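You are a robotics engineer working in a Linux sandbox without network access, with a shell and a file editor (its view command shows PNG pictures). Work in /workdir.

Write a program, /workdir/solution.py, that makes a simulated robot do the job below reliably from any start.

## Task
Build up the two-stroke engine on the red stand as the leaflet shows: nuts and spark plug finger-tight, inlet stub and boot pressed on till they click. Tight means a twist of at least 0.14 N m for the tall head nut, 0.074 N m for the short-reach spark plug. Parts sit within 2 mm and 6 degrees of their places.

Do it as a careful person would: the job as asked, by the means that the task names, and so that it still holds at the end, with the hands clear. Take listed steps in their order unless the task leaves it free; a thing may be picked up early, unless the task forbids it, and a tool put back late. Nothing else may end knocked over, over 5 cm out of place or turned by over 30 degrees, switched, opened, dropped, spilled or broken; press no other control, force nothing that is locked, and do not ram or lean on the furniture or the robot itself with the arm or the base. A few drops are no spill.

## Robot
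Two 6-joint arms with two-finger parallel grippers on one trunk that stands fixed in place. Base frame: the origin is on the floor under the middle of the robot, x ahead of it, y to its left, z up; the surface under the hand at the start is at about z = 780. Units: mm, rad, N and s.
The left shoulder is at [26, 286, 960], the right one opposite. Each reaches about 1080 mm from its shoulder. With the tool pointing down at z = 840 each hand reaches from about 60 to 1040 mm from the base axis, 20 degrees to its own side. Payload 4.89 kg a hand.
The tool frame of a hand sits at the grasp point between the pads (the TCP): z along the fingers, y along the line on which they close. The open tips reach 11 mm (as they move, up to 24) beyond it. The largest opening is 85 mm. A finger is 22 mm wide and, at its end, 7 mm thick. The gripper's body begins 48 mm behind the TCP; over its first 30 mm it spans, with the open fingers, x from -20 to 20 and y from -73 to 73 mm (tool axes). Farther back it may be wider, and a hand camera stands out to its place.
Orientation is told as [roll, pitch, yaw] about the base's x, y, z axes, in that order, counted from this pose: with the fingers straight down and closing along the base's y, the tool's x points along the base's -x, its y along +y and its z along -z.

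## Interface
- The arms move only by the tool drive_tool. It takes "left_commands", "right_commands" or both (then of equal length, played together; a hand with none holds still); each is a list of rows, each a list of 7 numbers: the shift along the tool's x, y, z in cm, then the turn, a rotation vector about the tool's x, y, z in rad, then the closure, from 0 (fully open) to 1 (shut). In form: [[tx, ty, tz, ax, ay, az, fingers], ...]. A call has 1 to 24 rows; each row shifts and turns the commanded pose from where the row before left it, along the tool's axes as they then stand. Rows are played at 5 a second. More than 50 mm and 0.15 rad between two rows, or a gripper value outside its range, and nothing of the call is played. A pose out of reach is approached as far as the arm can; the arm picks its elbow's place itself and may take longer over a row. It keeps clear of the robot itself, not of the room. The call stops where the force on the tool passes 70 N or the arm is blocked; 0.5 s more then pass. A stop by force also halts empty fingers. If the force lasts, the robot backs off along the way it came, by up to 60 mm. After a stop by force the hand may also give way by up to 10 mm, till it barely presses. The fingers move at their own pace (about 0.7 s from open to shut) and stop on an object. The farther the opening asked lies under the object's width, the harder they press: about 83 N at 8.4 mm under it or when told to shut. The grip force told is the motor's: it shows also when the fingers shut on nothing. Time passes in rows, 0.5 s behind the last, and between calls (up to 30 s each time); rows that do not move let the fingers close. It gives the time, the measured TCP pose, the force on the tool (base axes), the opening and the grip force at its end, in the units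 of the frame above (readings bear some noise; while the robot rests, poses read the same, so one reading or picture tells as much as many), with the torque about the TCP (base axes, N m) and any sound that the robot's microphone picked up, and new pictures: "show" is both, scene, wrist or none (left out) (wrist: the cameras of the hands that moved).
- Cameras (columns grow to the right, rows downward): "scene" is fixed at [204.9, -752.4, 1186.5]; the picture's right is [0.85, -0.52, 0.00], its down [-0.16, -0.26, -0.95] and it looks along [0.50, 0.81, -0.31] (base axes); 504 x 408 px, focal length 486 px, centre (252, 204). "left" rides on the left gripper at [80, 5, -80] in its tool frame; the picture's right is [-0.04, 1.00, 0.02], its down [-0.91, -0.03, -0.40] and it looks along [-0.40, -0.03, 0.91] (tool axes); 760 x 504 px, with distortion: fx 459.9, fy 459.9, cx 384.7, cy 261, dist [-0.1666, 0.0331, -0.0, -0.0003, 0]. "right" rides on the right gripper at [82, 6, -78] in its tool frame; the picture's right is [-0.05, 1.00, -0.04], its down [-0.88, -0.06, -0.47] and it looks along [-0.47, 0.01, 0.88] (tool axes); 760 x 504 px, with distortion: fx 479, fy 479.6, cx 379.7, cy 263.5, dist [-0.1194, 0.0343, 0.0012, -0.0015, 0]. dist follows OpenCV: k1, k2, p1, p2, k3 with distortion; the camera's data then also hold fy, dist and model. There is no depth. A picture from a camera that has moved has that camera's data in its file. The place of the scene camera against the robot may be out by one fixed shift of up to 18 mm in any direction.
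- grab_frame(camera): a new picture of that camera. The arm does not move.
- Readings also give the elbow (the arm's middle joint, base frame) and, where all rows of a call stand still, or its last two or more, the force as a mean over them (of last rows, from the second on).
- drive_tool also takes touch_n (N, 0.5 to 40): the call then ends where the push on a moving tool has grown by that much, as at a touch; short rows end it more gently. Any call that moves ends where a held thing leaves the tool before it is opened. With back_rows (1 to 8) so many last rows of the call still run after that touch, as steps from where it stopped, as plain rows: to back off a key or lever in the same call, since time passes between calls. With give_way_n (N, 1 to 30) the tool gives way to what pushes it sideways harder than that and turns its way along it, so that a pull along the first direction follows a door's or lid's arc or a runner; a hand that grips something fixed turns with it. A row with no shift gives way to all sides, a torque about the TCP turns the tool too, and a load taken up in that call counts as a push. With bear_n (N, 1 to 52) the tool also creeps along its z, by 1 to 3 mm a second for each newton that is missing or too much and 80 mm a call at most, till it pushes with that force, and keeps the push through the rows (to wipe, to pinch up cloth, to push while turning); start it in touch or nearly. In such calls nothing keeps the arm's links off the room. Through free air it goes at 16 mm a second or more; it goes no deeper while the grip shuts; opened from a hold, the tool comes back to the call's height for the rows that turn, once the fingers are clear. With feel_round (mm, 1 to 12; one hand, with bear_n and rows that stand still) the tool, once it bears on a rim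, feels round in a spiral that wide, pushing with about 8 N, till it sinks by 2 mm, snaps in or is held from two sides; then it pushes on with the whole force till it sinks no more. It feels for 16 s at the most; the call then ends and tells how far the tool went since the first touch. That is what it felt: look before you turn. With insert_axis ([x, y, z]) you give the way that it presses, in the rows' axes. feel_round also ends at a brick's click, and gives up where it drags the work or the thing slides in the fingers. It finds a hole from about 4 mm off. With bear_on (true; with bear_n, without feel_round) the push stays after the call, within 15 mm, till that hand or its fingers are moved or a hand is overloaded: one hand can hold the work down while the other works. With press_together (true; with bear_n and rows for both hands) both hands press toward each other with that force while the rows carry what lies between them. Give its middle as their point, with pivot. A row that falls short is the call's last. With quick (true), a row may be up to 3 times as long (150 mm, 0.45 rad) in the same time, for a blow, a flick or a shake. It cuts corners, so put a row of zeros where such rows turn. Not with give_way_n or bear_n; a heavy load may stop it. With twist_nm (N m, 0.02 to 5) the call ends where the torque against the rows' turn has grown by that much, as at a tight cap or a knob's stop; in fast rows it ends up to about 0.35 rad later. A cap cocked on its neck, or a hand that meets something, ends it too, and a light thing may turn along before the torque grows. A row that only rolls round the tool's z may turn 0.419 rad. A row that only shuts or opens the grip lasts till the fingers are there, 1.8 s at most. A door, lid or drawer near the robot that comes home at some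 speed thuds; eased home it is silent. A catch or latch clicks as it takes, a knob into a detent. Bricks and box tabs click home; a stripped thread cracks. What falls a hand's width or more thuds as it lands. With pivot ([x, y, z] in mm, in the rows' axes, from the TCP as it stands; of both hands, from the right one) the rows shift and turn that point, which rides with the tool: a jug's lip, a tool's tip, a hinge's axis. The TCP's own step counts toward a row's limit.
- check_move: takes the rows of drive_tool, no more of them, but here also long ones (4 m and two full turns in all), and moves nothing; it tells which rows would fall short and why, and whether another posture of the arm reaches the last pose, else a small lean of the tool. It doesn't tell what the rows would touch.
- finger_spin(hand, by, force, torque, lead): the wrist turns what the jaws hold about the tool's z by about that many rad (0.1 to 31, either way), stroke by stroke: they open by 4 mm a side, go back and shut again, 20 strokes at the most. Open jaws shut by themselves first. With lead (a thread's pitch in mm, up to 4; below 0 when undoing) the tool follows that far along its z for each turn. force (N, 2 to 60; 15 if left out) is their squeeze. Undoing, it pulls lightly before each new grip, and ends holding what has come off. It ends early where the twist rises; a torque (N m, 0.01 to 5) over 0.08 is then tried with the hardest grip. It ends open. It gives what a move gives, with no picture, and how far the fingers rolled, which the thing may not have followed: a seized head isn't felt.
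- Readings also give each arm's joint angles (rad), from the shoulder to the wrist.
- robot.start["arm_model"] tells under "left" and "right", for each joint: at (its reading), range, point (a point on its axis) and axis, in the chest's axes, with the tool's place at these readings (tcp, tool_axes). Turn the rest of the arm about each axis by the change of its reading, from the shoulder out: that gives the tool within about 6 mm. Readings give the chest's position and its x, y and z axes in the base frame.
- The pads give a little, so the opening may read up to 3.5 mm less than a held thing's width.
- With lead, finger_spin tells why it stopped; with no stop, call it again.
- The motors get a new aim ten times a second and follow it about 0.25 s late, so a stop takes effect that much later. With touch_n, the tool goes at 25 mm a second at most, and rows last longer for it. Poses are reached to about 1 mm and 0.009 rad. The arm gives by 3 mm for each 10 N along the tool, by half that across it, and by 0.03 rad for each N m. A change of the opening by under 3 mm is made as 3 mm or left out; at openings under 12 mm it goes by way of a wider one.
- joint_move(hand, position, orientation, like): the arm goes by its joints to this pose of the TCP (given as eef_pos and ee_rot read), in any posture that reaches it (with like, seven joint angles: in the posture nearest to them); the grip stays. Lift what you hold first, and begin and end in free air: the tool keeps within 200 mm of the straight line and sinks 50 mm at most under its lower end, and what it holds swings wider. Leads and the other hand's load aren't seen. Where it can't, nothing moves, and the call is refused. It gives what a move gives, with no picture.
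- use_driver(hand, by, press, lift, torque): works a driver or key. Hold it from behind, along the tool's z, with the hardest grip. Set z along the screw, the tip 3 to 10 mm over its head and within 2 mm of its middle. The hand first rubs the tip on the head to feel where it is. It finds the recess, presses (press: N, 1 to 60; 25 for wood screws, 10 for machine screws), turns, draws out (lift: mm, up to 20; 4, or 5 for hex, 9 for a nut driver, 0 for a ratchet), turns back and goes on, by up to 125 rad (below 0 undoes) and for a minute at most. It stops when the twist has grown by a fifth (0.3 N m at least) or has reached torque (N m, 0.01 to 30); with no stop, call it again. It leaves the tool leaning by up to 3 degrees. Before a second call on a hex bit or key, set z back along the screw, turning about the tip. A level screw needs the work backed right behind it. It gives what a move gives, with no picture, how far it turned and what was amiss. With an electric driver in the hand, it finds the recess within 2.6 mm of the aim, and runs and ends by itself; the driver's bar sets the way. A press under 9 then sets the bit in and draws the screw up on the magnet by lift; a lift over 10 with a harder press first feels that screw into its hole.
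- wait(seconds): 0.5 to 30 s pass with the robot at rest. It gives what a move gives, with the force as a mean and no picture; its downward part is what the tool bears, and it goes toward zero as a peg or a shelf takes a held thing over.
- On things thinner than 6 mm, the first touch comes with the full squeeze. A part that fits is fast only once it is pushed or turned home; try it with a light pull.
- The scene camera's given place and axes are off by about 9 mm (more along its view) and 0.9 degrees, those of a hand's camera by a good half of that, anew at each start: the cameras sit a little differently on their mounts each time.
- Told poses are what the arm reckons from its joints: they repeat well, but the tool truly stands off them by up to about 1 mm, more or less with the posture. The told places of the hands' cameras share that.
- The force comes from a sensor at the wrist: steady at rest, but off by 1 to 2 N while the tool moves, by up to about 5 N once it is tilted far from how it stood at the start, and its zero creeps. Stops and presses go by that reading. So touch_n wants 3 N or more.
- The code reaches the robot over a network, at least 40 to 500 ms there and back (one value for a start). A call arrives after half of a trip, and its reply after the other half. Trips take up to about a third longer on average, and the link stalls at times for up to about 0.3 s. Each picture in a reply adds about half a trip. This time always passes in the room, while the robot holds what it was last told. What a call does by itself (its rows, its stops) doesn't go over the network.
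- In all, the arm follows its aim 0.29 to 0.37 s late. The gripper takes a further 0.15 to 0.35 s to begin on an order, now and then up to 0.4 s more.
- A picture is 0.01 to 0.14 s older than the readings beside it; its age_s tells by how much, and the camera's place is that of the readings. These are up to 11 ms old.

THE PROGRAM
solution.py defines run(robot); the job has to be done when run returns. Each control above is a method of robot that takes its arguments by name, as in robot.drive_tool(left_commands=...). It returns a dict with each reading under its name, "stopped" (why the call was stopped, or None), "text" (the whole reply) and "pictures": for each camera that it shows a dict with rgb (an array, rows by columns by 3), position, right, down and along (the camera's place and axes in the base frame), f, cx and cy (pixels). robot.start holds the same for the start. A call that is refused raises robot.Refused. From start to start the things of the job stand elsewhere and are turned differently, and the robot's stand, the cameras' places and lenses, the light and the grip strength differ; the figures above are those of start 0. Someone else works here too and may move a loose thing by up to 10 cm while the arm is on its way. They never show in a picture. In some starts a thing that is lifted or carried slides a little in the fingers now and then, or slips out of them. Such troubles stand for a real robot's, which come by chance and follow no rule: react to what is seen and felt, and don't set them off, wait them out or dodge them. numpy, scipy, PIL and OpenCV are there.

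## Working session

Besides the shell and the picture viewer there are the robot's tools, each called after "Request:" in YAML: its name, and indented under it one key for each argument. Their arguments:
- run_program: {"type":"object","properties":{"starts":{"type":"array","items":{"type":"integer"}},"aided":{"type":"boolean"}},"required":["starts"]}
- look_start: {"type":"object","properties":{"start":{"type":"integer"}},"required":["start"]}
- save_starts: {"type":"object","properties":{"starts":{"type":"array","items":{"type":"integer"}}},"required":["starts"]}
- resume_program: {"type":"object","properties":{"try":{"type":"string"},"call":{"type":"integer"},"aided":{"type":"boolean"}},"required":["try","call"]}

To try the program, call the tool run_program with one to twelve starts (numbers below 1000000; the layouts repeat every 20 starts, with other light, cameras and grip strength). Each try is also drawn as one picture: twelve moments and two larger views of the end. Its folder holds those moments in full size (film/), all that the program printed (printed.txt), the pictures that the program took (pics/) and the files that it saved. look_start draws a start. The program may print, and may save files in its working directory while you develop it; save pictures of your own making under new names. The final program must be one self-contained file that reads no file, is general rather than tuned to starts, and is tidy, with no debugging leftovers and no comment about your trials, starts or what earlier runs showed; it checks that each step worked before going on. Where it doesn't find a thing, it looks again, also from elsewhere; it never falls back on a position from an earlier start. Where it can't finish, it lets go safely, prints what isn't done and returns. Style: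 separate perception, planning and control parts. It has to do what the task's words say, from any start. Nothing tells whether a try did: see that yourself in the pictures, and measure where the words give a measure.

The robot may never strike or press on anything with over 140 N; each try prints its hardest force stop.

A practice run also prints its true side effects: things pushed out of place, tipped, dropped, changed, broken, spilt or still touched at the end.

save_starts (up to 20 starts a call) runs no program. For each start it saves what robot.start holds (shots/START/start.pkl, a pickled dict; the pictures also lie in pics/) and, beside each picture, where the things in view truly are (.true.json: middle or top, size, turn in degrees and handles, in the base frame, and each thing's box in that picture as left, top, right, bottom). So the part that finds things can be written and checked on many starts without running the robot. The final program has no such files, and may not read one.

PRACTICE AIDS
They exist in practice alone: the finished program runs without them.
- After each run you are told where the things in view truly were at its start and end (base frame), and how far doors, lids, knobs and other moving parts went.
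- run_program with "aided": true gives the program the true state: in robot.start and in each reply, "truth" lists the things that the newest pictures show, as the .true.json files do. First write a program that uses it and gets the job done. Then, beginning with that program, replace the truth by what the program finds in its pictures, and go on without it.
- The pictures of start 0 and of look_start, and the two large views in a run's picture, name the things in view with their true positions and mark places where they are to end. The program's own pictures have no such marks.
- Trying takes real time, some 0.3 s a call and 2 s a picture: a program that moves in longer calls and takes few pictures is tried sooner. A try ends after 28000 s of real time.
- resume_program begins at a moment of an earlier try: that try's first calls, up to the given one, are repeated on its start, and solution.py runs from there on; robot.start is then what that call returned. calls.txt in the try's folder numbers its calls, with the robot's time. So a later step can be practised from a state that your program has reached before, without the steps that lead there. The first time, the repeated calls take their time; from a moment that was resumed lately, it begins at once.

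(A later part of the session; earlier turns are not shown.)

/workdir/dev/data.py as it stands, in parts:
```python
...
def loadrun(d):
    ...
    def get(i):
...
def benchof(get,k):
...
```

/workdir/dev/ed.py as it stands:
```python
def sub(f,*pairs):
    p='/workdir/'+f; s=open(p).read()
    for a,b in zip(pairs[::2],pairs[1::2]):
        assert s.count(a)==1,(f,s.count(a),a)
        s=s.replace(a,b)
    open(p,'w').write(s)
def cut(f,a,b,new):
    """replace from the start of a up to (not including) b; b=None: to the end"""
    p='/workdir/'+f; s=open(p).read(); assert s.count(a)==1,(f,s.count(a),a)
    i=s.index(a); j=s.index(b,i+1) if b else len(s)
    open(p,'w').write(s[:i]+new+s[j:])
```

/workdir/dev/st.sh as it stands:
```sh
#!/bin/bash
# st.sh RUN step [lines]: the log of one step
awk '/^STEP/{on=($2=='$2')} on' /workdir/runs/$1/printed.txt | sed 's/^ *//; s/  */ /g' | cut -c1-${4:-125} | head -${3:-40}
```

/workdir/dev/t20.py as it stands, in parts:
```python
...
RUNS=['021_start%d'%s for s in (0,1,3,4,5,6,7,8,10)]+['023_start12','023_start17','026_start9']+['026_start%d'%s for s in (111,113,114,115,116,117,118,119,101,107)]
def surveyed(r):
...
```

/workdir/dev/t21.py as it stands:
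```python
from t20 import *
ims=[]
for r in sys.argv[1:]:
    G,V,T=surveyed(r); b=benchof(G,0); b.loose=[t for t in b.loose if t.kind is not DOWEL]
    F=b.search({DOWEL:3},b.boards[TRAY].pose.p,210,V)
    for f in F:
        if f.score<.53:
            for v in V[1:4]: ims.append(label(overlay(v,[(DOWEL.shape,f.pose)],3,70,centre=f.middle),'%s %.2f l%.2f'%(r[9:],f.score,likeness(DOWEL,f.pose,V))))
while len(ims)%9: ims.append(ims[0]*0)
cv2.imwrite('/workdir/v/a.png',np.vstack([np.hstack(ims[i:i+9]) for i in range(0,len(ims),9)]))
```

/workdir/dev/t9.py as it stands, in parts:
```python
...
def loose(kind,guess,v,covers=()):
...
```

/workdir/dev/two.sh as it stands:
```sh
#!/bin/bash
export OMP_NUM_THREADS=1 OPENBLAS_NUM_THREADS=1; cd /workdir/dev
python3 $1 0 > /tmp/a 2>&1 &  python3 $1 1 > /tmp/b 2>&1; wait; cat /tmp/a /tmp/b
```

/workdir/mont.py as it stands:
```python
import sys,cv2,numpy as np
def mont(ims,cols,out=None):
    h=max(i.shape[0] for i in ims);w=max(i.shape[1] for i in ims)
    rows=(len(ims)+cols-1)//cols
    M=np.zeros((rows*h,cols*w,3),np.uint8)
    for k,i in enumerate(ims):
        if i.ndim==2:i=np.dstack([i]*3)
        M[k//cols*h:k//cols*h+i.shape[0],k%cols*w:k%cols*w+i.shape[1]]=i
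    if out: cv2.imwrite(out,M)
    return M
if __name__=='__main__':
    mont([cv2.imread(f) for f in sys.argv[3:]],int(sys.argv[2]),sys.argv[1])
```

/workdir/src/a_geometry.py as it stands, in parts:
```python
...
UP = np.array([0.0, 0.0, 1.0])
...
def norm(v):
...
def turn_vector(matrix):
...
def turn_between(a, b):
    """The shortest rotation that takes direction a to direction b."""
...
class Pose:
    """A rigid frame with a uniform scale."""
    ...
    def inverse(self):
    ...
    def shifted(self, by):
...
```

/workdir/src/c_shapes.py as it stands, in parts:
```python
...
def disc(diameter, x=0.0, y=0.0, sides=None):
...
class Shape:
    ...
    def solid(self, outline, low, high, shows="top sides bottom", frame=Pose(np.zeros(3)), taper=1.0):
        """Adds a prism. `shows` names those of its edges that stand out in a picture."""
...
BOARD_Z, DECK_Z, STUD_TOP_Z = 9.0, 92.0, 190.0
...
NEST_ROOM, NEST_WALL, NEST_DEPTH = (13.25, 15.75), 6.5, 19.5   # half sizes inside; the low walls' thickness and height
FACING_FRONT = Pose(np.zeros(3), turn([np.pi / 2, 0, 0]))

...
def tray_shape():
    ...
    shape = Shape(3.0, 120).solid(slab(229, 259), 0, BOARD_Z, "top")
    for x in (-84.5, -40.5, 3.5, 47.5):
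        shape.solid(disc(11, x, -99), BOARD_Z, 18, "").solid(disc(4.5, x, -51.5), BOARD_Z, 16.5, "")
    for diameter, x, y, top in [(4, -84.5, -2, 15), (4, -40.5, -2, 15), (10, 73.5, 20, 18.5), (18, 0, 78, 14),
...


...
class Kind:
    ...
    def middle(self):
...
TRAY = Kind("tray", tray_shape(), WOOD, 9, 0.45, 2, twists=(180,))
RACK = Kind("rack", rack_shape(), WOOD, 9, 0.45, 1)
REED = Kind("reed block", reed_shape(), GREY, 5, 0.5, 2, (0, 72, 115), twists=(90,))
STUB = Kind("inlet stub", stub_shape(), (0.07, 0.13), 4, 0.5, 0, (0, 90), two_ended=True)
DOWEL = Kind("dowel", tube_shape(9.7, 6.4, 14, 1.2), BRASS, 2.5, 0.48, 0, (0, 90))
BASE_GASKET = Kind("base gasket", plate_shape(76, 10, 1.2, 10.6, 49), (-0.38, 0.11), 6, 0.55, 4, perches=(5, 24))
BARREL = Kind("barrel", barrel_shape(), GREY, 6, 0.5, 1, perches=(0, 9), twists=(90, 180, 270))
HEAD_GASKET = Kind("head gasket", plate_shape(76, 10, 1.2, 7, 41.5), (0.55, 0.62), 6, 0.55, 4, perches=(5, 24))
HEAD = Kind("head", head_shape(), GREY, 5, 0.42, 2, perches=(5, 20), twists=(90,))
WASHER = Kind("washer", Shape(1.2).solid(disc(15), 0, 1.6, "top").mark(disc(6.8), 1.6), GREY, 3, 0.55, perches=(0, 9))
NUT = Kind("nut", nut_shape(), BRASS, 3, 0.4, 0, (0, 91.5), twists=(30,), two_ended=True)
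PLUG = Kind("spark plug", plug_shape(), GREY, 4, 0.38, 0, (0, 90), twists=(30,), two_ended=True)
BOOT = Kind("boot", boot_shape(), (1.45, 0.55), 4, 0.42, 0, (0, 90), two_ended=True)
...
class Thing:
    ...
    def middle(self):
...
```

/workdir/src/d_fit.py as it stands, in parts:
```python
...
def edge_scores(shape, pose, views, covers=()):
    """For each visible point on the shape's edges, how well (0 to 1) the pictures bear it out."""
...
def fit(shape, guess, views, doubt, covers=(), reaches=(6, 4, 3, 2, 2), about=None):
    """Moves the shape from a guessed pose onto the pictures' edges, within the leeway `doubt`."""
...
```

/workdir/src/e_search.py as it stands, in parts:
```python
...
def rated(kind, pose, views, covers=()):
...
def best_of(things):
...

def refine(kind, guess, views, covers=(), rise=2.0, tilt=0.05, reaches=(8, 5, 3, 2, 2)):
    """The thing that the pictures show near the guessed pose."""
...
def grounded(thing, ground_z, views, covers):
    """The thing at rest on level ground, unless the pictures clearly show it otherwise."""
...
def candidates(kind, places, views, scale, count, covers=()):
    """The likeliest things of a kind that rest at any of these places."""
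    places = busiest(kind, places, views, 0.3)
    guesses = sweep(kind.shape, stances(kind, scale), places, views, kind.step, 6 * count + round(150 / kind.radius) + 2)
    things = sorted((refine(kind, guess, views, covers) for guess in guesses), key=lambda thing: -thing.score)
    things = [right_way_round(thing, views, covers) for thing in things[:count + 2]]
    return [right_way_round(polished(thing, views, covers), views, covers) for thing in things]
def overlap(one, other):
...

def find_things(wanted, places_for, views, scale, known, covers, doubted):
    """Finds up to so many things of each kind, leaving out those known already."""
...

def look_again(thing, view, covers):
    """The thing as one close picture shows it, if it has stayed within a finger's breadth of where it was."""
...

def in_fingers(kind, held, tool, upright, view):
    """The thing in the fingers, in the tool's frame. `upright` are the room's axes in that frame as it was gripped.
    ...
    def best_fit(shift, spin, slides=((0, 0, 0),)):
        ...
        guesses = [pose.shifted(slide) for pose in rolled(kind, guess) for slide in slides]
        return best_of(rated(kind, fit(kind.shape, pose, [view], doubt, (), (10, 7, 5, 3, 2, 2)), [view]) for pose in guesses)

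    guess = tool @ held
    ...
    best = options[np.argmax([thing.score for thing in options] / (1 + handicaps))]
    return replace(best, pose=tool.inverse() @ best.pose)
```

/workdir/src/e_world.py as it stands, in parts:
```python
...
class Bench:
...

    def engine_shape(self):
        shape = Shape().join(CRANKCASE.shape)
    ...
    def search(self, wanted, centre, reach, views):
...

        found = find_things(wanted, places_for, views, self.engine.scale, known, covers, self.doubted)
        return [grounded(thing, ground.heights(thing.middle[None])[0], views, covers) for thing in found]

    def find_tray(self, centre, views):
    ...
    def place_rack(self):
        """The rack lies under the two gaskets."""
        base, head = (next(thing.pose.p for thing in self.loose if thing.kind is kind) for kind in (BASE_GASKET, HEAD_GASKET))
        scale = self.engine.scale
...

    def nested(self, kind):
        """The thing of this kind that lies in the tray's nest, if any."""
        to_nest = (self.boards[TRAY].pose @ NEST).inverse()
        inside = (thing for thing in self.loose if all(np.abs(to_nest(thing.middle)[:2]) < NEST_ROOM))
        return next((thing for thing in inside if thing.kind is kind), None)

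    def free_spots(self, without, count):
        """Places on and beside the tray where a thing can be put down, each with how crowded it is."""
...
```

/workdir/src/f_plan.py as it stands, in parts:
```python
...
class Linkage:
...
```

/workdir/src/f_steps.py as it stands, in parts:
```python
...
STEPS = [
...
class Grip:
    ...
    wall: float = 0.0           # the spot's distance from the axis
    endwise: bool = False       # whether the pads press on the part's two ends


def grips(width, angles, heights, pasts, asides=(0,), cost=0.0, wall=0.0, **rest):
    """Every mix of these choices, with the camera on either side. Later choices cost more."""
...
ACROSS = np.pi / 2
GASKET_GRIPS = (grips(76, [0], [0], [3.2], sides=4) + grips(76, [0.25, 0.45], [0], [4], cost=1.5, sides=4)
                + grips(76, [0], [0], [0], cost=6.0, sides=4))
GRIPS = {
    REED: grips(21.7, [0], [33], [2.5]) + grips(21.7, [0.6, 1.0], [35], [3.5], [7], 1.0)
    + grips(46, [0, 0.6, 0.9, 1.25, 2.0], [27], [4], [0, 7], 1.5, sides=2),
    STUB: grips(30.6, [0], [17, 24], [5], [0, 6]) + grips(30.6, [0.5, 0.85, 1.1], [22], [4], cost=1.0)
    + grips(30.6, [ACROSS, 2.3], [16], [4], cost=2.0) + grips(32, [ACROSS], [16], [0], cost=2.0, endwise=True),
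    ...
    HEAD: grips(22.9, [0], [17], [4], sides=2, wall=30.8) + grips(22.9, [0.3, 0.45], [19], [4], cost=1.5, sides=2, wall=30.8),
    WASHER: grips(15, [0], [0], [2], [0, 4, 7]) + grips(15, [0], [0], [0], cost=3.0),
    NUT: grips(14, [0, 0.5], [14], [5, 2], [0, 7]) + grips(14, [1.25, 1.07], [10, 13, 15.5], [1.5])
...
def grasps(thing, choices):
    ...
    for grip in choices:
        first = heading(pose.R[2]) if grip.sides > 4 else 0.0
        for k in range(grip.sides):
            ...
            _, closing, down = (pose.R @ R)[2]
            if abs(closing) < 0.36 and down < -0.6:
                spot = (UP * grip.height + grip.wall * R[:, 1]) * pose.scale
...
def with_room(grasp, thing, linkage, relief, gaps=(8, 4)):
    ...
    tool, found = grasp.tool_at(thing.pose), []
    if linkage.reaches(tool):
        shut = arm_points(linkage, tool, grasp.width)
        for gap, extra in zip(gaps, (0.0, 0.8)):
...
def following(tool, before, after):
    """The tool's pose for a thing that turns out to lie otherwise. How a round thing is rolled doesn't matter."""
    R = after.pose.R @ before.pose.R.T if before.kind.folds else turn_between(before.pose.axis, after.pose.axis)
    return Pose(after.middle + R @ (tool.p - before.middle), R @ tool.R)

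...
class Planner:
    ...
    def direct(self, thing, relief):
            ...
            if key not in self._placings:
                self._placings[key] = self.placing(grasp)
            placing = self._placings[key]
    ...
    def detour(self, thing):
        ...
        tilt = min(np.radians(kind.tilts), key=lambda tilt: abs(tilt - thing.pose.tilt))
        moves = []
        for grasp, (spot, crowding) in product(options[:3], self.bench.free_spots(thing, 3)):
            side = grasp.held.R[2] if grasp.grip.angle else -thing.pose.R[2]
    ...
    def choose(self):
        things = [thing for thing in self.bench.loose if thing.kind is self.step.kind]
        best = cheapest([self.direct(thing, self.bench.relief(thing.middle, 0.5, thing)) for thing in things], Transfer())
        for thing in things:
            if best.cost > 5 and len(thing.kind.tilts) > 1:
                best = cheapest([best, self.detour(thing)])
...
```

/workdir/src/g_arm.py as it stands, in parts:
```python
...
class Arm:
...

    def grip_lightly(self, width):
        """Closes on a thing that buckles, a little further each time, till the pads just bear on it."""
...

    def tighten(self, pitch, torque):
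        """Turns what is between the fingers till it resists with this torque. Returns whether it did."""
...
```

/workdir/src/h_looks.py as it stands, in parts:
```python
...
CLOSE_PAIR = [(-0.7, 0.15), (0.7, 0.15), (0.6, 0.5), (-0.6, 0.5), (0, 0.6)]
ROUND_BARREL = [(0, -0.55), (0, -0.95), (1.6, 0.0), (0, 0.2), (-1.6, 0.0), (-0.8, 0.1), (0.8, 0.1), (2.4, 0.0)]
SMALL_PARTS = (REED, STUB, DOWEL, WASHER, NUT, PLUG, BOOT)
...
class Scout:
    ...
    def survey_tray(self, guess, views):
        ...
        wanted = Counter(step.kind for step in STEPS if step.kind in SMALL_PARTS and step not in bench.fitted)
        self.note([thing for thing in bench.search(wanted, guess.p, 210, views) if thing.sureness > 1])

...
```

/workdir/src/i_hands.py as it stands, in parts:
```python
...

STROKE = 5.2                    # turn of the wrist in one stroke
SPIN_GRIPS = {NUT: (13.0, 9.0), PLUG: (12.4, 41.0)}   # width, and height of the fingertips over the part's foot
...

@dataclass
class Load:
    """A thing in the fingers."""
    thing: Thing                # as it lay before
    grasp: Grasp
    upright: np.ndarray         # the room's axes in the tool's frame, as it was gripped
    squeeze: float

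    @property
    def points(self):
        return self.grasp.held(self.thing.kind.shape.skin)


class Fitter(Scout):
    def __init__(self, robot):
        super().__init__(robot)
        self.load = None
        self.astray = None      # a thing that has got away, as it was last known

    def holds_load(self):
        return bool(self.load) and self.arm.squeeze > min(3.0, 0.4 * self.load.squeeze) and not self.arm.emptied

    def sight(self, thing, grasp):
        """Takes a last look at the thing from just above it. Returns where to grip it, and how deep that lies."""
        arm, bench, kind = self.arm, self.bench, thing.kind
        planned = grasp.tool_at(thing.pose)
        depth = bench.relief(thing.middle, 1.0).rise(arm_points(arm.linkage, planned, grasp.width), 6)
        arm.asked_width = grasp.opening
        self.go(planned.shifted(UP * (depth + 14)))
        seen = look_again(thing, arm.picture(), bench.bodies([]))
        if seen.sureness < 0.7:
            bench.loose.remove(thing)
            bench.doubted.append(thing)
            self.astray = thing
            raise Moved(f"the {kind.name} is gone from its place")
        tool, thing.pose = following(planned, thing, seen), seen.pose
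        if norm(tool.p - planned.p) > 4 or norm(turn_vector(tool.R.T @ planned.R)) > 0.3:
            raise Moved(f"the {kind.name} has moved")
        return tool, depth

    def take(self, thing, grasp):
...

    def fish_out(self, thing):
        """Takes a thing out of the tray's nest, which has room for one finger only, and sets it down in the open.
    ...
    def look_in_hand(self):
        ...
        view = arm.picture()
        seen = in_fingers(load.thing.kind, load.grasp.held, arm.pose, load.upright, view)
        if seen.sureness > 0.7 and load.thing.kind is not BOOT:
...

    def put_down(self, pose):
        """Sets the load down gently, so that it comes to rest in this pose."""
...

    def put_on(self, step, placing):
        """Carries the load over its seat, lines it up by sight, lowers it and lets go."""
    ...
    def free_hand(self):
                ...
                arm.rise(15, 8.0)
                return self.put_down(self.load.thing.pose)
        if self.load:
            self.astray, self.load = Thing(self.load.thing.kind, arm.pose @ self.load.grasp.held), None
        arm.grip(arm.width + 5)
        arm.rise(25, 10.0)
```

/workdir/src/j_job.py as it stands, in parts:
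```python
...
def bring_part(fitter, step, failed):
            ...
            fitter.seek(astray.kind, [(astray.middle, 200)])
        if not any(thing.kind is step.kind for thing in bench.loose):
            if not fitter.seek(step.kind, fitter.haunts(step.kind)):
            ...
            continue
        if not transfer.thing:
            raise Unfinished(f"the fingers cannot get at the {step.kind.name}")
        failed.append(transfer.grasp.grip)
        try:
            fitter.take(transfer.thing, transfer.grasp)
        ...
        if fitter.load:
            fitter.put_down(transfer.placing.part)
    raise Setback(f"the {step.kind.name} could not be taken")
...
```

```bash
cd /workdir && cat > /tmp/e.py <<'EOF'
import sys; sys.path.insert(0,'/workdir/dev')
from ed import *
cut('src/e_search.py','def find_things(','def look_again(','''def credited(thing, ground, views, covers, doubted):
    """The thing, scored lower where it would be mostly hidden, sunk, afloat, or where a close look has found nothing."""
    shape, pose = thing.kind.shape, thing.pose
    shown = len(edge_scores(shape, pose, views, covers)) / len(edge_scores(shape, pose, views))
    sunk = ground.rise(pose(shape.skin), -8) > 3
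    afloat = ground.rise(pose(shape.skin), 4) < -4 - max(thing.kind.perches)
    doubts = sunk + afloat + sum(overlap(thing, other) for other in doubted)
    return replace(thing, score=thing.score * min(1.0, 0.4 + shown) * 0.7 ** doubts)


def pick_out(wanted, seen, known):
    """The surest of the things seen, up to so many of each kind, leaving out those known already."""
    found = []
    for thing in sorted(seen, key=lambda thing: -thing.sureness):
        room = sum(other.kind is thing.kind for other in found) < wanted[thing.kind]
        if room and not any(overlap(thing, other) for other in [*found, *known]):
            found.append(thing)
    return found


''')
sub('src/e_search.py','kind.step, 6 * count + round(150 / kind.radius) + 2)','kind.step, 6 * count + round(220 / kind.radius) + 1)',
 'for thing in things[:count + 2]]','for thing in things[:count + 1 + round(16 / kind.radius + 0.5)]]')
sub('src/e_world.py','''        found = find_things(wanted, places_for, views, self.engine.scale, known, covers, self.doubted)
        return [grounded(thing, ground.heights(thing.middle[None])[0], views, covers) for thing in found]
''','''        seen = [grounded(thing, ground.heights(thing.middle[None])[0], views, covers) for kind, count in wanted.items()
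                for thing in candidates(kind, places_for(kind), views, self.engine.scale, count, covers)]
        return pick_out(wanted, [credited(thing, ground, views, covers, self.doubted) for thing in seen], known)
''')
EOF
python3 /tmp/e.py && cat > dev/t22.py <<'EOF'
# full small-part search on recorded surveys, and single-dowel / single-nut / single washer search with the others known
from t20 import *
N={'reed':REED,'holl':DOWEL,'head':WASHER,'rubb':STUB,'tall':NUT}
for r in RUNS[int(sys.argv[1])::2]:
    try: G,V,T=surveyed(r); b=benchof(G,0)
    except Exception as e: continue
    old=b.loose; b.loose=[t for t in b.loose if t.kind not in SMALL_PARTS]; t0=time.time()
    W=Counter(s.kind for s in STEPS if s.kind in SMALL_PARTS)
    F=b.search(W,b.boards[TRAY].pose.p,210,V); o=[]; t1=time.time()
    for k in W:
        o.append(k.name[:2].upper())
        for f in F:
            if f.kind is k:
                d=min([norm(np.array(t['centre'])-f.middle) for t in T if N.get(t['name'][:4]) is k]+[norm(t.middle-f.middle) for t in old if t.kind is k and k in (PLUG,BOOT)]+[999])
                o.append('%.0f'%(f.score*100)+('' if d<7 else '?'))
    b.loose+=F
    F=b.search({k:1 for k in (DOWEL,NUT,WASHER)},b.boards[TRAY].pose.p,210,V)
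    print(r[9:],*o,'| false',*['%s%.0f'%(f.kind.name[0],f.score*100) for f in F],'t%.0f'%(t1-t0),flush=True)
EOF
time dev/two.sh t22.py
```

```text
0 RE 76 IN 74 DO 68 57 WA 86 85 84 84 NU 57 56 53 53 SP 58 BO 72 | false n32 d33 w24 t32
3 RE 70 IN 80 DO 79 71 WA 87 87 87 87 NU 57 55 55 53 SP 55 BO 68 | false d50 n32 w37 t32
5 RE 76 IN 68 DO 74 66 WA 83 83 82 76 NU 55 50 50 47 SP 51 BO 73 | false n34 t33
7 RE 73 IN 75 DO 63 58 WA 87 85 85 85 NU 56 51 49 48 SP 50 BO 79 | false d36 n28 w32 t33
10 RE 55 IN 75 DO 69 64 WA 77 74 74 74 NU 56 54 54 48 SP 52 BO 67 | false w50 d39 n29 t35
17 RE 75 IN 76 DO 75 62 WA 84 84 83 83 NU 59 56 54 54 SP 56 BO 73 | false n28 w30 t33
111 RE 64 IN 82 DO 68 68 WA 88 87 87 87 NU 59 58 56 51 SP 51 BO 73 | false n31 d26 t35
114 RE 73 IN 70 DO 51 51 WA 89 89 87 86 NU 46 43 42 39 SP 50 BO 79 | false d42 n32 w24 t36
116 RE 68 IN 74 DO 71 61 WA 90 89 89 89 NU 46 46 43 39 SP 50 BO 75 | false n31 d34 w29 t37
118 RE 79 IN 78 DO 78 60 WA 86 84 84 84 NU 59 59 57 55 SP 59 BO 72 | false n25 w27 t34
101 RE 76 IN 75 DO 73 69 WA 90 89 88 85 NU 56 54 50 45 SP 50 BO 79 | false n35 d38 w30 t36
6 RE 79 IN 78 DO 74 65 WA 90 89 88 88 NU 62 62 61 58 SP 62 BO 76 | false d42 n29 w30 t32
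8 RE 69 IN 75 DO 77 75 WA 87 87 87 86 NU 51 48 48 41 SP 49 BO 69 | false d47 n33 w23 t33
12 RE 71 IN 74 DO 70 59 WA 90 90 89 89 NU 51 50 47 46 SP 49 BO 75 | false n35 d35 w25 t33
113 RE 71 IN 80 DO 71 68 WA 90 89 88 88 NU 64 59 57 56 SP 57 BO 74 | false d40 n25 t29
115 RE 64 IN 74 DO 49 43 WA 87 87 87 84 NU 41 40 39 39 SP 52 BO 70 | false d40 n25 w24 t31
117 RE 75 IN 81 DO 76 71 WA 85 85 84 82 NU 59 57 54 52 SP 59 BO 74 | false n32 d27 t33
119 RE 67 IN 74 DO 63 52 WA 88 88 87 86 NU 57 50 49 45 SP 54 BO 80 | false d30 w26 t34
107 RE 81 IN 78 DO 71 70 WA 87 86 85 85 NU 60 58 54 53 SP 51 BO 80 | false d45 n32 w37 t35
real	8m32.631s
user	14m26.212s
sys	0m0.805s
```

```bash
cd /workdir/dev && python3 t21.py 026_start115 026_start114 021_start3
```

```text
(no output)
```

View /workdir/v/a.png

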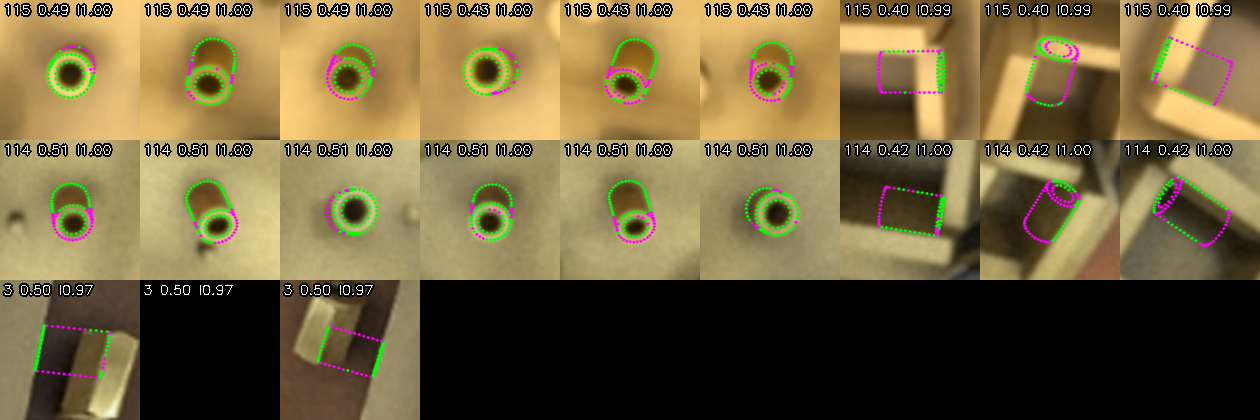

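```bash
cd /workdir && dev/st.sh 026_start114 14 22 120; dev/st.sh 026_start114 15 34 120;  dev/st.sh 026_start117 15 30 120; dev/st.sh 026_start116 2 30 120
```

```text
STEP 14 nut t 1180 call 523 real 3119
plan DETOUR nut [ 343. -389. 798.] 5.3/2.1 a2.30 h7 p1 s0 open 8.0 fall 0.2
again #102 0.79 [ 0.1 -0.41 -0. ] 1 deg
1200 to4 d[ 0.9 -0.1 -18.9] F[-1.9 2.6 1.7] Tz-0.20 w21.1/0 
hand #103 0.67 [-0.19 0.25 -0.22] [-12.8 0.1 11.4] w12.9/43
the hand does not get to its place
1223 to4 d[ 0.7 0.1 -31.5] F[-1.4 2.2 2.9] Tz-0.10 w12.9/42 STOP 
follow 0.53 [-0.06 -0.01 -0. ] 0.04
seat #105 0.07 [ 0.4 0.21 -1.39] y-6.7 t0.1
plan DETOUR nut [ 343. -390. 798.] 5.3/2.1 a2.30 h7 p1 s0 open 8.0 fall 0.1
again #106 0.78 [-0.11 0.2 0. ] 2 deg
1254 to4 d[ 0.5 -0.6 -17.7] F[-2.4 2.9 1.6] Tz-0.30 w21.1/0 
hand #107 0.67 [0.03 0.41 0.04] [ 1.7 -0. -1.5] w12.9/43
1268 to4 d[ 0.6 -0.5 -30.7] F[-1.9 2.9 0.8] Tz-0.34 w12.9/43 STOP 
plan seat [ 451. -430. 796.] 0.6/0.6 a1.07 h10 p1.5 s0 open 8.0 fall 0.0
again #108 0.42 [ 2.1 -0.93 -0.01] 0 deg
1281 to4 d[ 0. 0.2 -14.8] F[ 0.2 -0.5 0.5] Tz-0.03 w20.1/0 
1282 to4 d[0. 0. 0.] F[ 0.5 -0.1 0.3] Tz-0.03 w20.1/0 
hand #109 0.60 [0.38 0.25 0.22] [-10.1 -0. -5.5] w13.3/42
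hand #110 0.61 [-0.2 0.01 -0.12] [-1.3 -0. -0.7] w13.3/43
follow 0.32 [ 0.13 -0.11 -0. ] -0.01
1298 to4.5 d[-0.3 -0.4 -2.6] F[-2.4 4.3 -0.4] Tz-0.62 w13.3/43 STOP 
STEP 15 nut t 1467 call 652 real 4264
search nu46
plan seat [ 440. -276. 803.] 0.7/0.7 a1.07 h10 p1.5 s0 open 8.0 fall 0.0
again #117 0.48 [ 0.21 -0.61 -0.02] 1 deg
1499 to4 d[ -0.2 0.1 -14.9] F[-1.8 2.4 1.7] Tz-0.16 w22.1/0 STOP 
hand #118 0.55 [0.23 0.02 0.14] [-0.6 0. -0.3] w13.3/43
hand #119 0.48 [-8.93 0. -5.27] [-49.8 -8.5 -32.7] w13.3/43
follow 0.34 [-0.17 -0.11 -0. ] 0.01
the hand does not get to its place
1535 to4 d[ 0.5 0.8 -2.7] F[-2.4 2.7 2. ] Tz-0.11 w13.3/42 STOP 
follow 0.52 [-3.02 1.48 -0. ] 0.94
seat #121 0.12 [-0.75 0.79 4.04] y-0.2 t0.1
plan seat [ 438. -276. 834.] 0.7/0.7 a1.07 h10 p1.5 s0 open 8.0 fall 0.0
again #122 0.12 [-8.6 4.06 -0. ] 30 deg
the nut is gone from its place
search nu46
plan seat [ 425. -265. 803.] 2.1/1.2 a1.25 h15.5 p1.5 s0 open 8.0 fall 0.5
again #127 0.42 [-0.21 -0.64 -0.01] 1 deg
1604 to4 d[ -0.3 0.1 -12.9] F[-1.3 1.8 0.7] Tz-0.09 w21.8/0 
1605 to4 d[ 0.8 -1.1 -0.9] F[-1.2 1.9 0.4] Tz-0.09 w21.8/0 
hand #128 0.45 [ 0.14 -0.12 0.05] [3.1 0. 1. ] w13.3/43
hand #129 0.49 [ 0.19 -0.36 0.07] [0.2 0. 0.1] w13.3/42
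follow 0.28 [-0.18 -0.19 -0. ] -0.04
1626 to4.5 d[ 0.5 -0.3 -6. ] F[-0.9 2.9 2.9] Tz-0.80 w13.3/41 
lower aim [-0.32 -0.02] left 1.0 meets 4.4 fall 0.5
1644 to6 d[ -0.6 -0.6 -16.4] F[-0.4 0.6 0.7] Tz0.02 w20.7/0 
1655 tw0.12 d[-0.1 -0.1 -0.8] F[ 0.2 -0.3 0.7] Tz0.04 w12.9/29 
1667 tw0.12 d[-0.2 0.1 -0.7] F[-1. 0.8 0.5] Tz0.03 w12.9/35 
1680 tw0.12 d[-0.1 0. -0.7] F[-0.6 0.6 0.3] Tz0.02 w12.9/35 
1693 tw0.12 d[-0.3 0.3 -0.8] F[-0.4 0.5 3.4] Tz0.04 w13.3/34 
1706 tw0.12 d[ 0.2 -0.4 -0.8] F[-0.6 1.4 3.1] Tz0.02 w13.3/34 
1722 tw0.12 d[-0.4 0.3 -0.9] F[0.3 0.6 0.9] Tz0.03 w13.3/34 
1736 tw0.12 d[-0.1 0.5 -0.8] F[-0.1 1. 0.6] Tz0.03 w13.3/39 
1751 tw0.12 d[-0.2 -0.3 -0.2] F[-0.4 0.2 -0.2] Tz-0.03 w12.9/36 STOP 
STEP 15 nut t 1156 call 620 real 3614
plan seat [ 678. -430. 789.] 0.9/0.9 a1.07 h10 p1.5 s0 open 8.0 fall 0.0
again #110 0.58 [ 2.34 -1.96 -0.01] 30 deg
1166 to4 d[ 1.2 -1. -16.8] F[-2.1 -0.9 0.5] Tz0.07 w22.8/0 
hand #111 0.62 [0.06 0.21 0.04] [2.4 0. 1.3] w14.0/29
hand #112 0.44 [-6.96 -0.04 -4.24] [ 0.4 -10.9 -0.9] w14.0/29
follow 0.46 [-0.19 0.2 -0. ] -0.05
1181 to4.5 d[0.1 0. 0. ] F[ 1. 3.6 -1.7] Tz0.08 w14.0/29 STOP 
1183 be8 d[-0.1 0. -0.1] F[3.8 5.5 8.1] Tz0.03 w14.0/29 
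1188 be8,fe3.5 d[0.1 0.2 0.2] F[ 1.3 0.6 -1.7] Tz0.00 w14.0/29 it sank and bears again, or is held from two sides; the c
lower aim [-0.35 0.34] left 9.0 meets 4.7 fall 0.0
1190 d[ 0.7 0.3 24.9] F[ 1.7 1.5 -2. ] Tz-0.02 w5.2/0 the held thing left the tool; the commanded pose is now the measur
stopped in row 4 (right hand): the held thing left the tool; the commanded pose is now the measured one
follow 0.56 [ 1.95 -0.04 -0. ] -0.45
seat #114 0.66 [-0.57 0.03 6.32] y20.0 t0.0
1207 to6 d[ 0.7 0.3 -16.5] F[0.8 0. 0.4] Tz0.02 w20.8/0 
1215 tw0.12 d[ 0. 0.7 -0.9] F[1.7 3. 0. ] Tz0.05 w12.5/19 
1226 tw0.12 d[-0.1 0.6 -0.8] F[3.3 2.8 0.1] Tz0.05 w12.5/18 
1241 tw0.12 d[ 0.1 -0.3 -0.8] F[ 1.6 0. -0.1] Tz0.02 w12.5/19 
1254 tw0.12 d[ 0. -0.3 -1. ] F[1.6 3.9 1.5] Tz0.05 w12.5/18 
1268 tw0.12 d[-0.4 0.8 -1.1] F[-0.4 2.2 0.7] Tz0.03 w12.5/19 
1281 tw0.12 d[-0.4 -0.1 -0.9] F[-0.1 0.5 0.6] Tz0.01 w12.5/18 
1291 tw0.12 d[-0.2 0.6 -0.8] F[0.6 0.9 0.1] Tz0.04 w12.5/19 
1304 tw0.12 d[-0.8 0.2 -0.6] F[3.3 0.2 0.3] Tz-0.09 w12.5/19 STOP 
tighten True 0.332 
follow 0.56 [-0.07 -0.09 -0. ] -0.05
seat #116 0.68 [-0.54 -0.07 0.51] y25.5 t0.1
nut: on
STEP 2 dowel t 279 call 115 real 522
plan seat [ 689. -125. 800.] 0.4/0.0 a0.50 h10.5 p2.5 s4 open 8.0 fall 0.0
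again #36 0.77 [0.1 0.19 0. ] 0 deg
289 to4 d[ 0. -0.1 -7.6] F[-0.6 0.6 1.3] Tz-0.07 w18.4/0 STOP 
290 to4 d[-0.1 0.4 -0.1] F[-0.9 0.7 1.5] Tz-0.08 w18.4/0 STOP 
the fingers don't get down to the dowel
follow 0.72 [ 0.17 -0.03 0. ] 0.01
seat #38 0.20 [ 1.11 -0.22 102.53] y6.4 t0.0
plan seat [ 689. -125. 800.] 0.8/0.3 a-0.50 h10.5 p2.5 s-4 open 8.0 fall 0.0
again #39 0.59 [ 0.05 -0.23 0. ] 0 deg
312 to4 d[ 0.5 -0.7 -10.9] F[-0.1 -0.5 -0.1] Tz-0.04 w18.4/0 
hand #40 0.51 [-0.11 -0.16 -0.06] [-0.2 0. 0.3] w9.9/46
hand #41 0.56 [0.45 0.2 0.25] [ 0.2 -0. -0.4] w9.9/46
follow 0.79 [ 0.11 -0.17 0. ] 0.05
328 to4.5 d[ 0.4 0.1 -9. ] F[0.7 0.5 1. ] Tz-0.04 w9.9/46 
333 to4.5 d[ 0.7 0.2 -96. ] F[1.4 0.6 0.5] Tz-0.07 w9.9/46 STOP 
335 be18 d[ 0.1 0.2 -2.9] F[-1.9 -2.7 15.2] Tz-0.10 w9.9/46 
lower aim [-0.9 0.09] left 0.0 meets 105.1 fall 0.0
follow 0.73 [-0.09 0.39 -0. ] -0.01
seat #43 0.72 [-0.06 0.17 0.62] y2.6 t0.1
dowel: on
```

```bash
cd /workdir && cat > /tmp/e.py <<'EOF'
import sys; sys.path.insert(0,'/workdir/dev')
from ed import *
# ---- perception
sub('src/e_search.py','''def credited(thing, ground, views, covers, doubted):''','''def shown(thing, views, covers):
    """The share of the thing's edges that other bodies leave in sight."""
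    return len(edge_scores(thing.kind.shape, thing.pose, views, covers)) / len(edge_scores(thing.kind.shape, thing.pose, views))


def credited(thing, ground, views, covers, doubted):''',
'''    shape, pose = thing.kind.shape, thing.pose
    shown = len(edge_scores(shape, pose, views, covers)) / len(edge_scores(shape, pose, views))
    sunk = ground.rise(pose(shape.skin), -8) > 3
    afloat = ground.rise(pose(shape.skin), 4) < -4 - max(thing.kind.perches)
''','''    sunk, afloat = ground.rise(thing.skin, -8) > 3, ground.rise(thing.skin, 4) < -4 - max(thing.kind.perches)
''','min(1.0, 0.4 + shown)','min(1.0, 0.4 + shown(thing, views, covers))',
'def in_fingers(kind, held, tool, upright, view):','def in_fingers(kind, held, tool, upright, view, covers):',
'''        return best_of(rated(kind, fit(kind.shape, pose, [view], doubt, (), (10, 7, 5, 3, 2, 2)), [view]) for pose in guesses)
''','''        poses = [fit(kind.shape, pose, [view], doubt, covers, (10, 7, 5, 3, 2, 2)) for pose in guesses]
        return best_of(rated(kind, pose, [view], covers) for pose in poses)
''','return replace(best, pose=tool.inverse() @ best.pose)','return replace(best, pose=rolled_like(kind, tool.inverse() @ best.pose, held))',
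'''def refine(kind,''','''def rolled_like(kind, pose, other):
    """The pose; but for a thing that may be rolled any way about its axis, rolled as in the other pose."""
    return pose if kind.folds else replace(pose, R=turn_between(other.axis, pose.axis) @ other.R)


def refine(kind,''')
sub('src/c_shapes.py','''    @property
    def sureness(self):''','''    @property
    def skin(self):
        return self.pose(self.kind.shape.skin)

    @property
    def sureness(self):''',
'''    for x in (-84.5, -40.5, 3.5, 47.5):
        shape.solid(disc(11, x, -99), BOARD_Z, 18, "").solid''','''    for x, y, top in WASHER_POSTS:
        shape.solid(disc(11, x, y), BOARD_Z, top, "").solid''',
'''FACING_FRONT = Pose(''','''WASHER_POSTS = [(x, -99.0, 18.0) for x in (-84.5, -40.5, 3.5, 47.5)]
FACING_FRONT = Pose(''',
'''two_ended=True)


@dataclass(eq=False)
class Thing:''','''two_ended=True)
PERCHES = {WASHER: (TRAY, WASHER_POSTS), BASE_GASKET: (RACK, [(0, 0, 24)]), HEAD_GASKET: (RACK, [(-135, 0, 24)])}


@dataclass(eq=False)
class Thing:''')
sub('src/e_world.py','''    def free_spots(self, without, count):''','''    def free_perches(self, thing):
        """The raised places from which a flat thing can be taken by its edges, each with how crowded it is."""
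        board, spots = PERCHES[thing.kind]
        others = [other.middle for other in self.loose if other is not thing]
        spots = self.boards[board].pose(spots) if board in self.boards else []
        return [(spot, norm(spot - thing.middle) / 1000) for spot in spots if all(norm(spot - at) > 20 for at in others)]

    def free_spots(self, without, count):''',
'''    def nested(self, kind):''','''    def doubt(self, thing):
        """Forgets a thing that was not to be had where it was seen."""
        self.loose.remove(thing)
        self.doubted.append(thing)

    def nested(self, kind):''')
# ---- planning
sub('src/f_steps.py','''    endwise: bool = False       # whether the pads press on the part's two ends
''','''    endwise: bool = False       # whether the pads press on the part's two ends
    phase: float = 0.0          # where round the axis the first of its sides is
    scraping: bool = False      # whether the tips' corners scrape a flat thing off the ground; that is a weak hold
''',
'''GASKET_GRIPS = (grips(76, [0], [0], [3.2], sides=4) + grips(76, [0.25, 0.45], [0], [4], cost=1.5, sides=4)
                + grips(76, [0], [0], [0], cost=6.0, sides=4))''',
'''GASKET_GRIPS = (grips(76, [0], [0], [3.2], sides=4) + grips(76, [0.25, 0.45], [0], [4], cost=1.5, sides=4)
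                + [Grip(76, -1.0, 3.6, 3.3, -8, 3.0, sides=4, scraping=True)])''',
'''[0, 7], 1.5, sides=2),''','''[0, 7], 1.5, sides=2)
    + grips(40, [0, 0.6, 0.9, 1.25, 2.0], [27], [4], [0, 7], 1.5, sides=2, phase=ACROSS),''',
''' + grips(15, [0], [0], [0], cost=3.0),''',''' + [Grip(15, -1.0, 3.6, 3.3, -8, 3.0, scraping=True)],''',
'if grip.sides > 4 else 0.0','if grip.sides > 4 else grip.phase',
'and down < -0.6:','and down < (-0.4 if grip.scraping else -0.6):',
'''    if linkage.reaches(tool):
        shut''','''    if linkage.reaches(tool) and linkage.reaches(tool.shifted(UP * 40)):
        shut''',
'''    R = after.pose.R @ before.pose.R.T if before.kind.folds else turn_between(before.pose.axis, after.pose.axis)
''','''    R = rolled_like(before.kind, after.pose, before.pose).R @ before.pose.R.T
''',''' How a round thing is rolled doesn't matter."""''','"""',
'''                self._placings[key] = self.placing(grasp)''','''                self._placings[key] = not grasp.grip.scraping and self.placing(grasp)''',
'''        moves = []
        for grasp, (spot, crowding) in product(options[:3], self.bench.free_spots(thing, 3)):''','''        moves, spots = [], self.bench.free_perches(thing) if kind in PERCHES else self.bench.free_spots(thing, 3)
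        for grasp, (spot, crowding) in product(options[:3], spots):''',
'''if best.cost > 5 and len(thing.kind.tilts) > 1:''','''if best.cost > 5 and thing.kind not in (BARREL, HEAD):''')
# ---- control
cut('src/g_arm.py','    def grip_lightly(','    def tighten(','''    def grip_lightly(self, width, force):
        """Closes on a thing a little further each time, till the pads bear on it with about this force."""
        asked, least, most = width + 0.6, 0.6 * force, 1.55 * force
        for _ in range(40):
            self.grip(asked)
            if least < self.squeeze < most:
                return
            asked, most = (asked + 0.25, most * 1.15) if self.squeeze > least else (asked - 0.2, most)
            if asked < width - 3:
                break
            self.grip(asked + 5)
        raise Setback("the fingers get no light hold")

''')
sub('src/h_looks.py','''ROUND_BARREL =''','''STRAIGHT_DOWN = [(0, -0.45), (1.4, -0.45), (-1.4, -0.45), (2.6, -0.45), (0, 0)]
ROUND_BARREL =''','guess.p, 210, views) if thing.sureness > 1]','guess.p, 210, views) if thing.sureness > 0.87]')
cut('src/i_hands.py','@dataclass\nclass Load:','    def fish_out(','''@dataclass
class Load:
    """A thing in the fingers."""
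    thing: Thing                # as it lay before
    grasp: Grasp
    origin: Pose                # of the tool, as it was gripped
    squeeze: float

    @property
    def points(self):
        return self.grasp.held(self.thing.kind.shape.skin)


class Fitter(Scout):
    def __init__(self, robot):
        super().__init__(robot)
        self.load = None
        self.astray = None      # a thing that has got away, as it was last known

    def holds_load(self):
        return bool(self.load) and self.arm.squeeze > min(3.0, 0.4 * self.load.squeeze) and not self.arm.emptied

    def sight(self, thing, grasp):
        """Takes a last look at the thing from just above it. Returns where to grip it, and how deep that lies."""
        arm, bench, kind = self.arm, self.bench, thing.kind
        planned, covers = grasp.tool_at(thing.pose), bench.bodies([])
        depth = bench.relief(thing.middle, 1.0).rise(arm_points(arm.linkage, planned, grasp.width), 6)
        arm.asked_width = grasp.opening
        self.go(planned.shifted(UP * (depth + 14)))
        view = arm.picture()
        seen = look_again(thing, view, covers) if shown(thing, [view], covers) > 0.5 else replace(thing, score=0.0)
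        if seen.sureness < 0.7:
            for view in self.look(thing.middle, 150 + 2 * kind.radius, STRAIGHT_DOWN, 1):
                seen = look_again(thing, view, covers)
            if seen.sureness < 0.9:
                bench.doubt(thing)
                self.astray = thing
                raise Moved(f"the {kind.name} is gone from its place")
            arm.asked_width = grasp.opening
            self.go(planned.shifted(UP * (depth + 14)))
        tool, thing.pose = following(planned, thing, seen), seen.pose
        if norm(tool.p - planned.p) > 4 or norm(turn_vector(tool.R.T @ planned.R)) > 0.3:
            raise Moved(f"the {kind.name} has moved")
        return tool, depth

    def take(self, thing, grasp):
        arm, kind = self.arm, thing.kind
        tool, depth = self.sight(thing, grasp)
        arm.settle(tool.shifted(UP * (depth + 3)))
        for _ in range(3):
            if arm.pose.p[2] > tool.p[2] + 0.5:
                arm.move(tool, 4.0, touch_n=4)
        if arm.pose.p[2] > tool.p[2] + 2:
            raise Setback(f"the fingers don't get down to the {kind.name}")
        if grasp.grip.scraping:
            arm.press(6)
        if kind not in SQUEEZE or grasp.grip.scraping:
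            arm.grip_lightly(grasp.width, 5.0 if kind in SQUEEZE else 2.0)
        else:
            arm.grip(grasp.width - SQUEEZE[kind])
        if kind in RUBBER:
            arm.drive(arm.still(8))     # it gives at first, and springs back
        self.lift(thing, grasp, depth + 15)

    def lift(self, thing, grasp, by):
        """Lifts the thing on which the fingers have closed."""
        arm, kind = self.arm, thing.kind
        self.bench.loose.remove(thing)
        if arm.squeeze < 1 or abs(arm.width - grasp.width) > (7 if kind in RUBBER else 3.2):
            self.astray = thing
            raise Setback(f"the fingers missed the {kind.name}")
        held = rolled_like(kind, arm.pose.inverse() @ thing.pose, grasp.held)
        held.p[1] = grasp.held.p[1]
        self.load, arm.emptied = Load(thing, replace(grasp, held=held), arm.pose, arm.squeeze), False
        arm.rise(by, 8.0)
        self.look_in_hand()

''')
sub('src/i_hands.py','''STROKE = 5.2 ''','''RUBBER = (STUB, BOOT)
STROKE = 5.2 ''',
'arm.pose, load.upright, view)','arm.pose, load.origin.R.T, view, self.bench.covers())',
'''                return self.put_down(self.load.thing.pose)''','''                return self.put_down(self.load.origin, self.load.thing.pose)''',
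'arm.grip(arm.width + 5)','arm.grip(arm.width + 8)')
cut('src/i_hands.py','    def put_down(','    def put_on(','''    def put_down(self, tool, rest):
        """Sets the load down gently with the hand in one pose, so that it comes to rest in the other."""
        arm, load = self.arm, self.load
        self.go(tool.shifted(UP * 32), load.points)
        arm.settle(tool.shifted(UP * 24))
        if not arm.move(tool.shifted(-UP * 6), 4.0, touch_n=4):
            raise Setback(f"there is nothing to set the {load.thing.kind.name} on")
        self.bench.loose.append(Thing(load.thing.kind, rest))
        self.let_go(30)

''')
sub('src/j_job.py','fitter.put_down(transfer.placing.part)','fitter.put_down(transfer.grasp.tool_at(transfer.placing.part), transfer.placing.part)',
'''        if not transfer.thing:
            raise Unfinished(f"the fingers cannot get at the {step.kind.name}")''','''        if not transfer.thing:
            for thing in bench.of_kind(step.kind):
                bench.doubt(thing)
            raise Setback(f"the fingers cannot get at the {step.kind.name}")''',
'if not any(thing.kind is step.kind for thing in bench.loose):','if not bench.of_kind(step.kind):')
sub('src/f_steps.py','things = [thing for thing in self.bench.loose if thing.kind is self.step.kind]','things = self.bench.of_kind(self.step.kind)')
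sub('src/e_world.py','''    def engine_shape(self):''','''    def of_kind(self, kind):
        return [thing for thing in self.loose if thing.kind is kind]

    def engine_shape(self):''',
'''base, head = (next(thing.pose.p for thing in self.loose if thing.kind is kind) for kind in (BASE_GASKET, HEAD_GASKET))''','''base, head = (self.of_kind(kind)[0].pose.p for kind in (BASE_GASKET, HEAD_GASKET))''',
'''        inside = (thing for thing in self.loose if all(np.abs(to_nest(thing.middle)[:2]) < NEST_ROOM))
        return next((thing for thing in inside if thing.kind is kind), None)''','''        return next((thing for thing in self.of_kind(kind) if all(np.abs(to_nest(thing.middle)[:2]) < NEST_ROOM)), None)''')
EOF
python3 /tmp/e.py && cd dev && python3 why.py 026_start111 0; grep -n "left the tool" -r ../runs/02[1-6]*/printed.txt | grep -v stopped | cut -c9-130
```

```text
[ 691.08 -169.07  804.17] tray [-152.6    81.4    20.86] tilt 72 R2 [-0.    0.95  0.31] near []
 grasps 28 room 6 [np.float64(3.1), np.float64(3.9), np.float64(4.2), np.float64(4.5)] placings 0
10.756842596038048
021_start3/printed.txt:38:      236  d[-0.1 -0.3 12.4] F[-0.2 -0.8 -0.2] Tz-0.02 w18.7/0 the held thing left the tool; the
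021_start8/printed.txt:36:      221  d[-1.   2.4  4.9] F[ 0.2 -0.8  0.3] Tz-0.03 w20.8/0 the held thing left the tool; the
021_start8/printed.txt:134:      532  d[ 62.5 281.3 179.7] F[ 0.6 -0.1 -0.4] Tz0.00 w8.4/1 the held thing left the tool; t
023_start12/printed.txt:33:      234  d[ 0.   0.  -0.3] F[0.7 0.1 0.8] Tz-0.01 w26.7/20 the held thing left the tool; the 
023_start12/printed.txt:126:      560  d[ -0.5  -0.6 141.1] F[ 0.3  0.2 -0.6] Tz-0.01 w9.9/0 the held thing left the tool;
023_start17/printed.txt:42:      242  d[-0.1  0.1 27.7] F[-0.1  0.  -0.5] Tz-0.03 w19.6/0 the held thing left the tool; th
024_start0/printed.txt:18:      111 be3 d[-0.3  0.5  1.4] F[-0.3 -0.3  1.3] Tz0.02 w12.0/0 the held thing left the tool; t
024_start0/printed.txt:47:      179 be5 d[0.3 0.  1.5] F[-0.5  0.3  2.4] Tz0.02 w6.5/0 the held thing left the tool; the c
024_start0/printed.txt:56:      198 be5 d[0.6 0.3 0.1] F[-0.7 -0.2  1. ] Tz-0.07 w6.8/0 the held thing left the tool; the 
025_start6/printed.txt:30:      218  d[ 0.  0. -2.] F[-0.1  0.1  0.1] Tz0.03 w72.3/0 the held thing left the tool; the com
025_start6/printed.txt:35:      236  d[-1.1 -0.2  3.3] F[-0.1  0.1 -0.3] Tz0.02 w72.8/0 the held thing left the tool; the 
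025_start6/printed.txt:42:      256  d[-0.1  0.2  0. ] F[ 1.4 -0.4  5.4] Tz0.02 w69.9/1 the held thing left the tool; the 
025_start6/printed.txt:50:      278  d[-0.6 -0.1  1.8] F[0.8 1.5 1.5] Tz0.06 w70.5/0 the held thing left the tool; the com
025_start6/printed.txt:58:      302  d[-0.8 -0.5  5. ] F[ 1.3 -2.6  1.3] Tz-0.09 w70.5/0 the held thing left the tool; the
026_start101/printed.txt:42:      260  d[-2.7  2.5 24.8] F[0.  0.2 0.1] Tz-0.03 w18.7/0 the held thing left the tool; the 
026_start107/printed.txt:348:      1785  d[ 95.6 231.7 216.9] F[-2.5 -1.7 -1.8] Tz0.03 w14.0/0 the held thing left the too
026_start116/printed.txt:116:      676  d[ 1.3  1.8 85. ] F[-1.2 -0.7 -0.7] Tz-0.13 w8.1/0 the held thing left the tool; t
026_start117/printed.txt:41:      232  d[ 0.1  0.2 33.1] F[ 0.5  0.  -0.6] Tz0.00 w18.0/0 the held thing left the tool; th
026_start117/printed.txt:278:      1190  d[ 0.7  0.3 24.9] F[ 1.7  1.5 -2. ] Tz-0.02 w5.2/0 the held thing left the tool; 
026_start119/printed.txt:38:      248  d[-0.1 -0.2 19.6] F[-0.1  0.   0. ] Tz-0.01 w28.5/5 the held thing left the tool; t
026_start119/printed.txt:45:      285  d[-0.5  0.1 11.5] F[ 0.7 -0.6 -0.5] Tz-0.02 w26.1/13 the held thing left the tool; 
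026_start119/printed.txt:53:      322  d[-0.2  0.  -0.4] F[ 0.2 -0.3  0.5] Tz0.03 w26.1/25 the held thing left the tool; t
026_start119/printed.txt:54:      324  d[ 0.4 -0.1 25.7] F[ 0.2 -0.1 -0.6] Tz0.00 w24.3/19 the held thing left the tool; t
```

```bash
cd /workdir/dev && cat > /tmp/q.py <<'EOF'
import sys; sys.path.insert(0,'/workdir/dev')
from data import *
G=loadrun('026_start111'); k=0; b=benchof(G,k); st=STEPS[k]
lk=Linkage(G.L['states'][k]['model']['right'],np.array([0,0,960.]))
P=Planner(b,st,lk); t=b.of_kind(REED)[0]; rel=b.relief(t.middle,.5,t)
print(b.engine.p,np.degrees(b.engine.yaw),t.pose.axis)
for g in P.grasps(t):
    r=with_room(g,t,lk,rel); p=P.placing(g); tool=g.tool_at(t.pose)
    print(g.grip.width,g.grip.angle,g.grip.aside,'%.1f'%g.cost,lk.reaches(tool),'%.1f'%rel.rise(arm_points(lk,tool,g.width)),r and round(r.cost,1),p and (round(p.cost,1),round(p.fall,1)))
c=P.choose(); print(c.grasp.grip,c.placing)
EOF
python3 /tmp/q.py
```

```text
[623.93 -48.27 784.13] -67.82191673643123 [-0.17  0.94  0.31]
21.7 0.6 7 1.0 True 105.9 None None
21.7 -0.6 -7 1.3 True 156.9 None None
21.7 1.0 7 1.5 True 26.2 None None
21.7 -1.0 -7 1.8 True 94.4 None None
40 0.6 0 2.0 True 86.7 None None
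40 -0.6 0 2.3 True 135.8 None None
40 0.6 7 2.5 True 97.3 None None
40 0.9 0 2.5 True 15.1 None None
40 -0.6 -7 2.8 True 149.0 None None
40 -0.9 0 2.8 True 109.0 None None
40 0.9 7 3.0 True 30.4 None None
40 1.25 0 3.0 True -17.9 3.1 None
40 -0.9 -7 3.3 True 110.2 None None
40 -1.25 0 3.3 True 76.9 None None
40 1.25 7 3.5 True -2.0 3.9 None
40 2.0 0 3.5 True -2.1 6.0 None
40 -1.25 -7 3.8 True 76.9 None None
40 -2.0 0 3.8 True -12.9 4.2 None
21.7 0.6 7 4.0 True 94.2 None (np.float64(2.0), 0.0)
21.7 0.6 7 4.0 True 109.0 None None
40 2.0 7 4.0 True -7.1 4.5 None
21.7 -0.6 -7 4.3 True 149.4 None (np.float64(2.2), 0.0)
21.7 -0.6 -7 4.3 True 125.2 None None
40 -2.0 -7 4.3 True -16.0 4.7 None
21.7 1.0 7 4.5 True 17.3 None (np.float64(0.9), 0.0)
21.7 1.0 7 4.5 True 35.1 None None
21.7 -1.0 -7 4.8 True 90.4 None (np.float64(1.1), 0.0)
21.7 -1.0 -7 4.8 True 96.7 None None
Grip(width=40, angle=1.25, height=27, past=4, aside=0, cost=3.0, sides=2, wall=0.0, endwise=False, phase=1.5707963267948966, scraping=False) Placing(part=Pose(p=array([ 713.32, -476.4 ,  797.84]), R=array([[-0.  , -0.31,  0.95],
       [ 1.  , -0.  ,  0.  ],
       [ 0.  ,  0.95,  0.31]]), scale=np.float64(0.9609239204484044)), fall=0.0, cost=np.float64(0.002359582043263823))
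```

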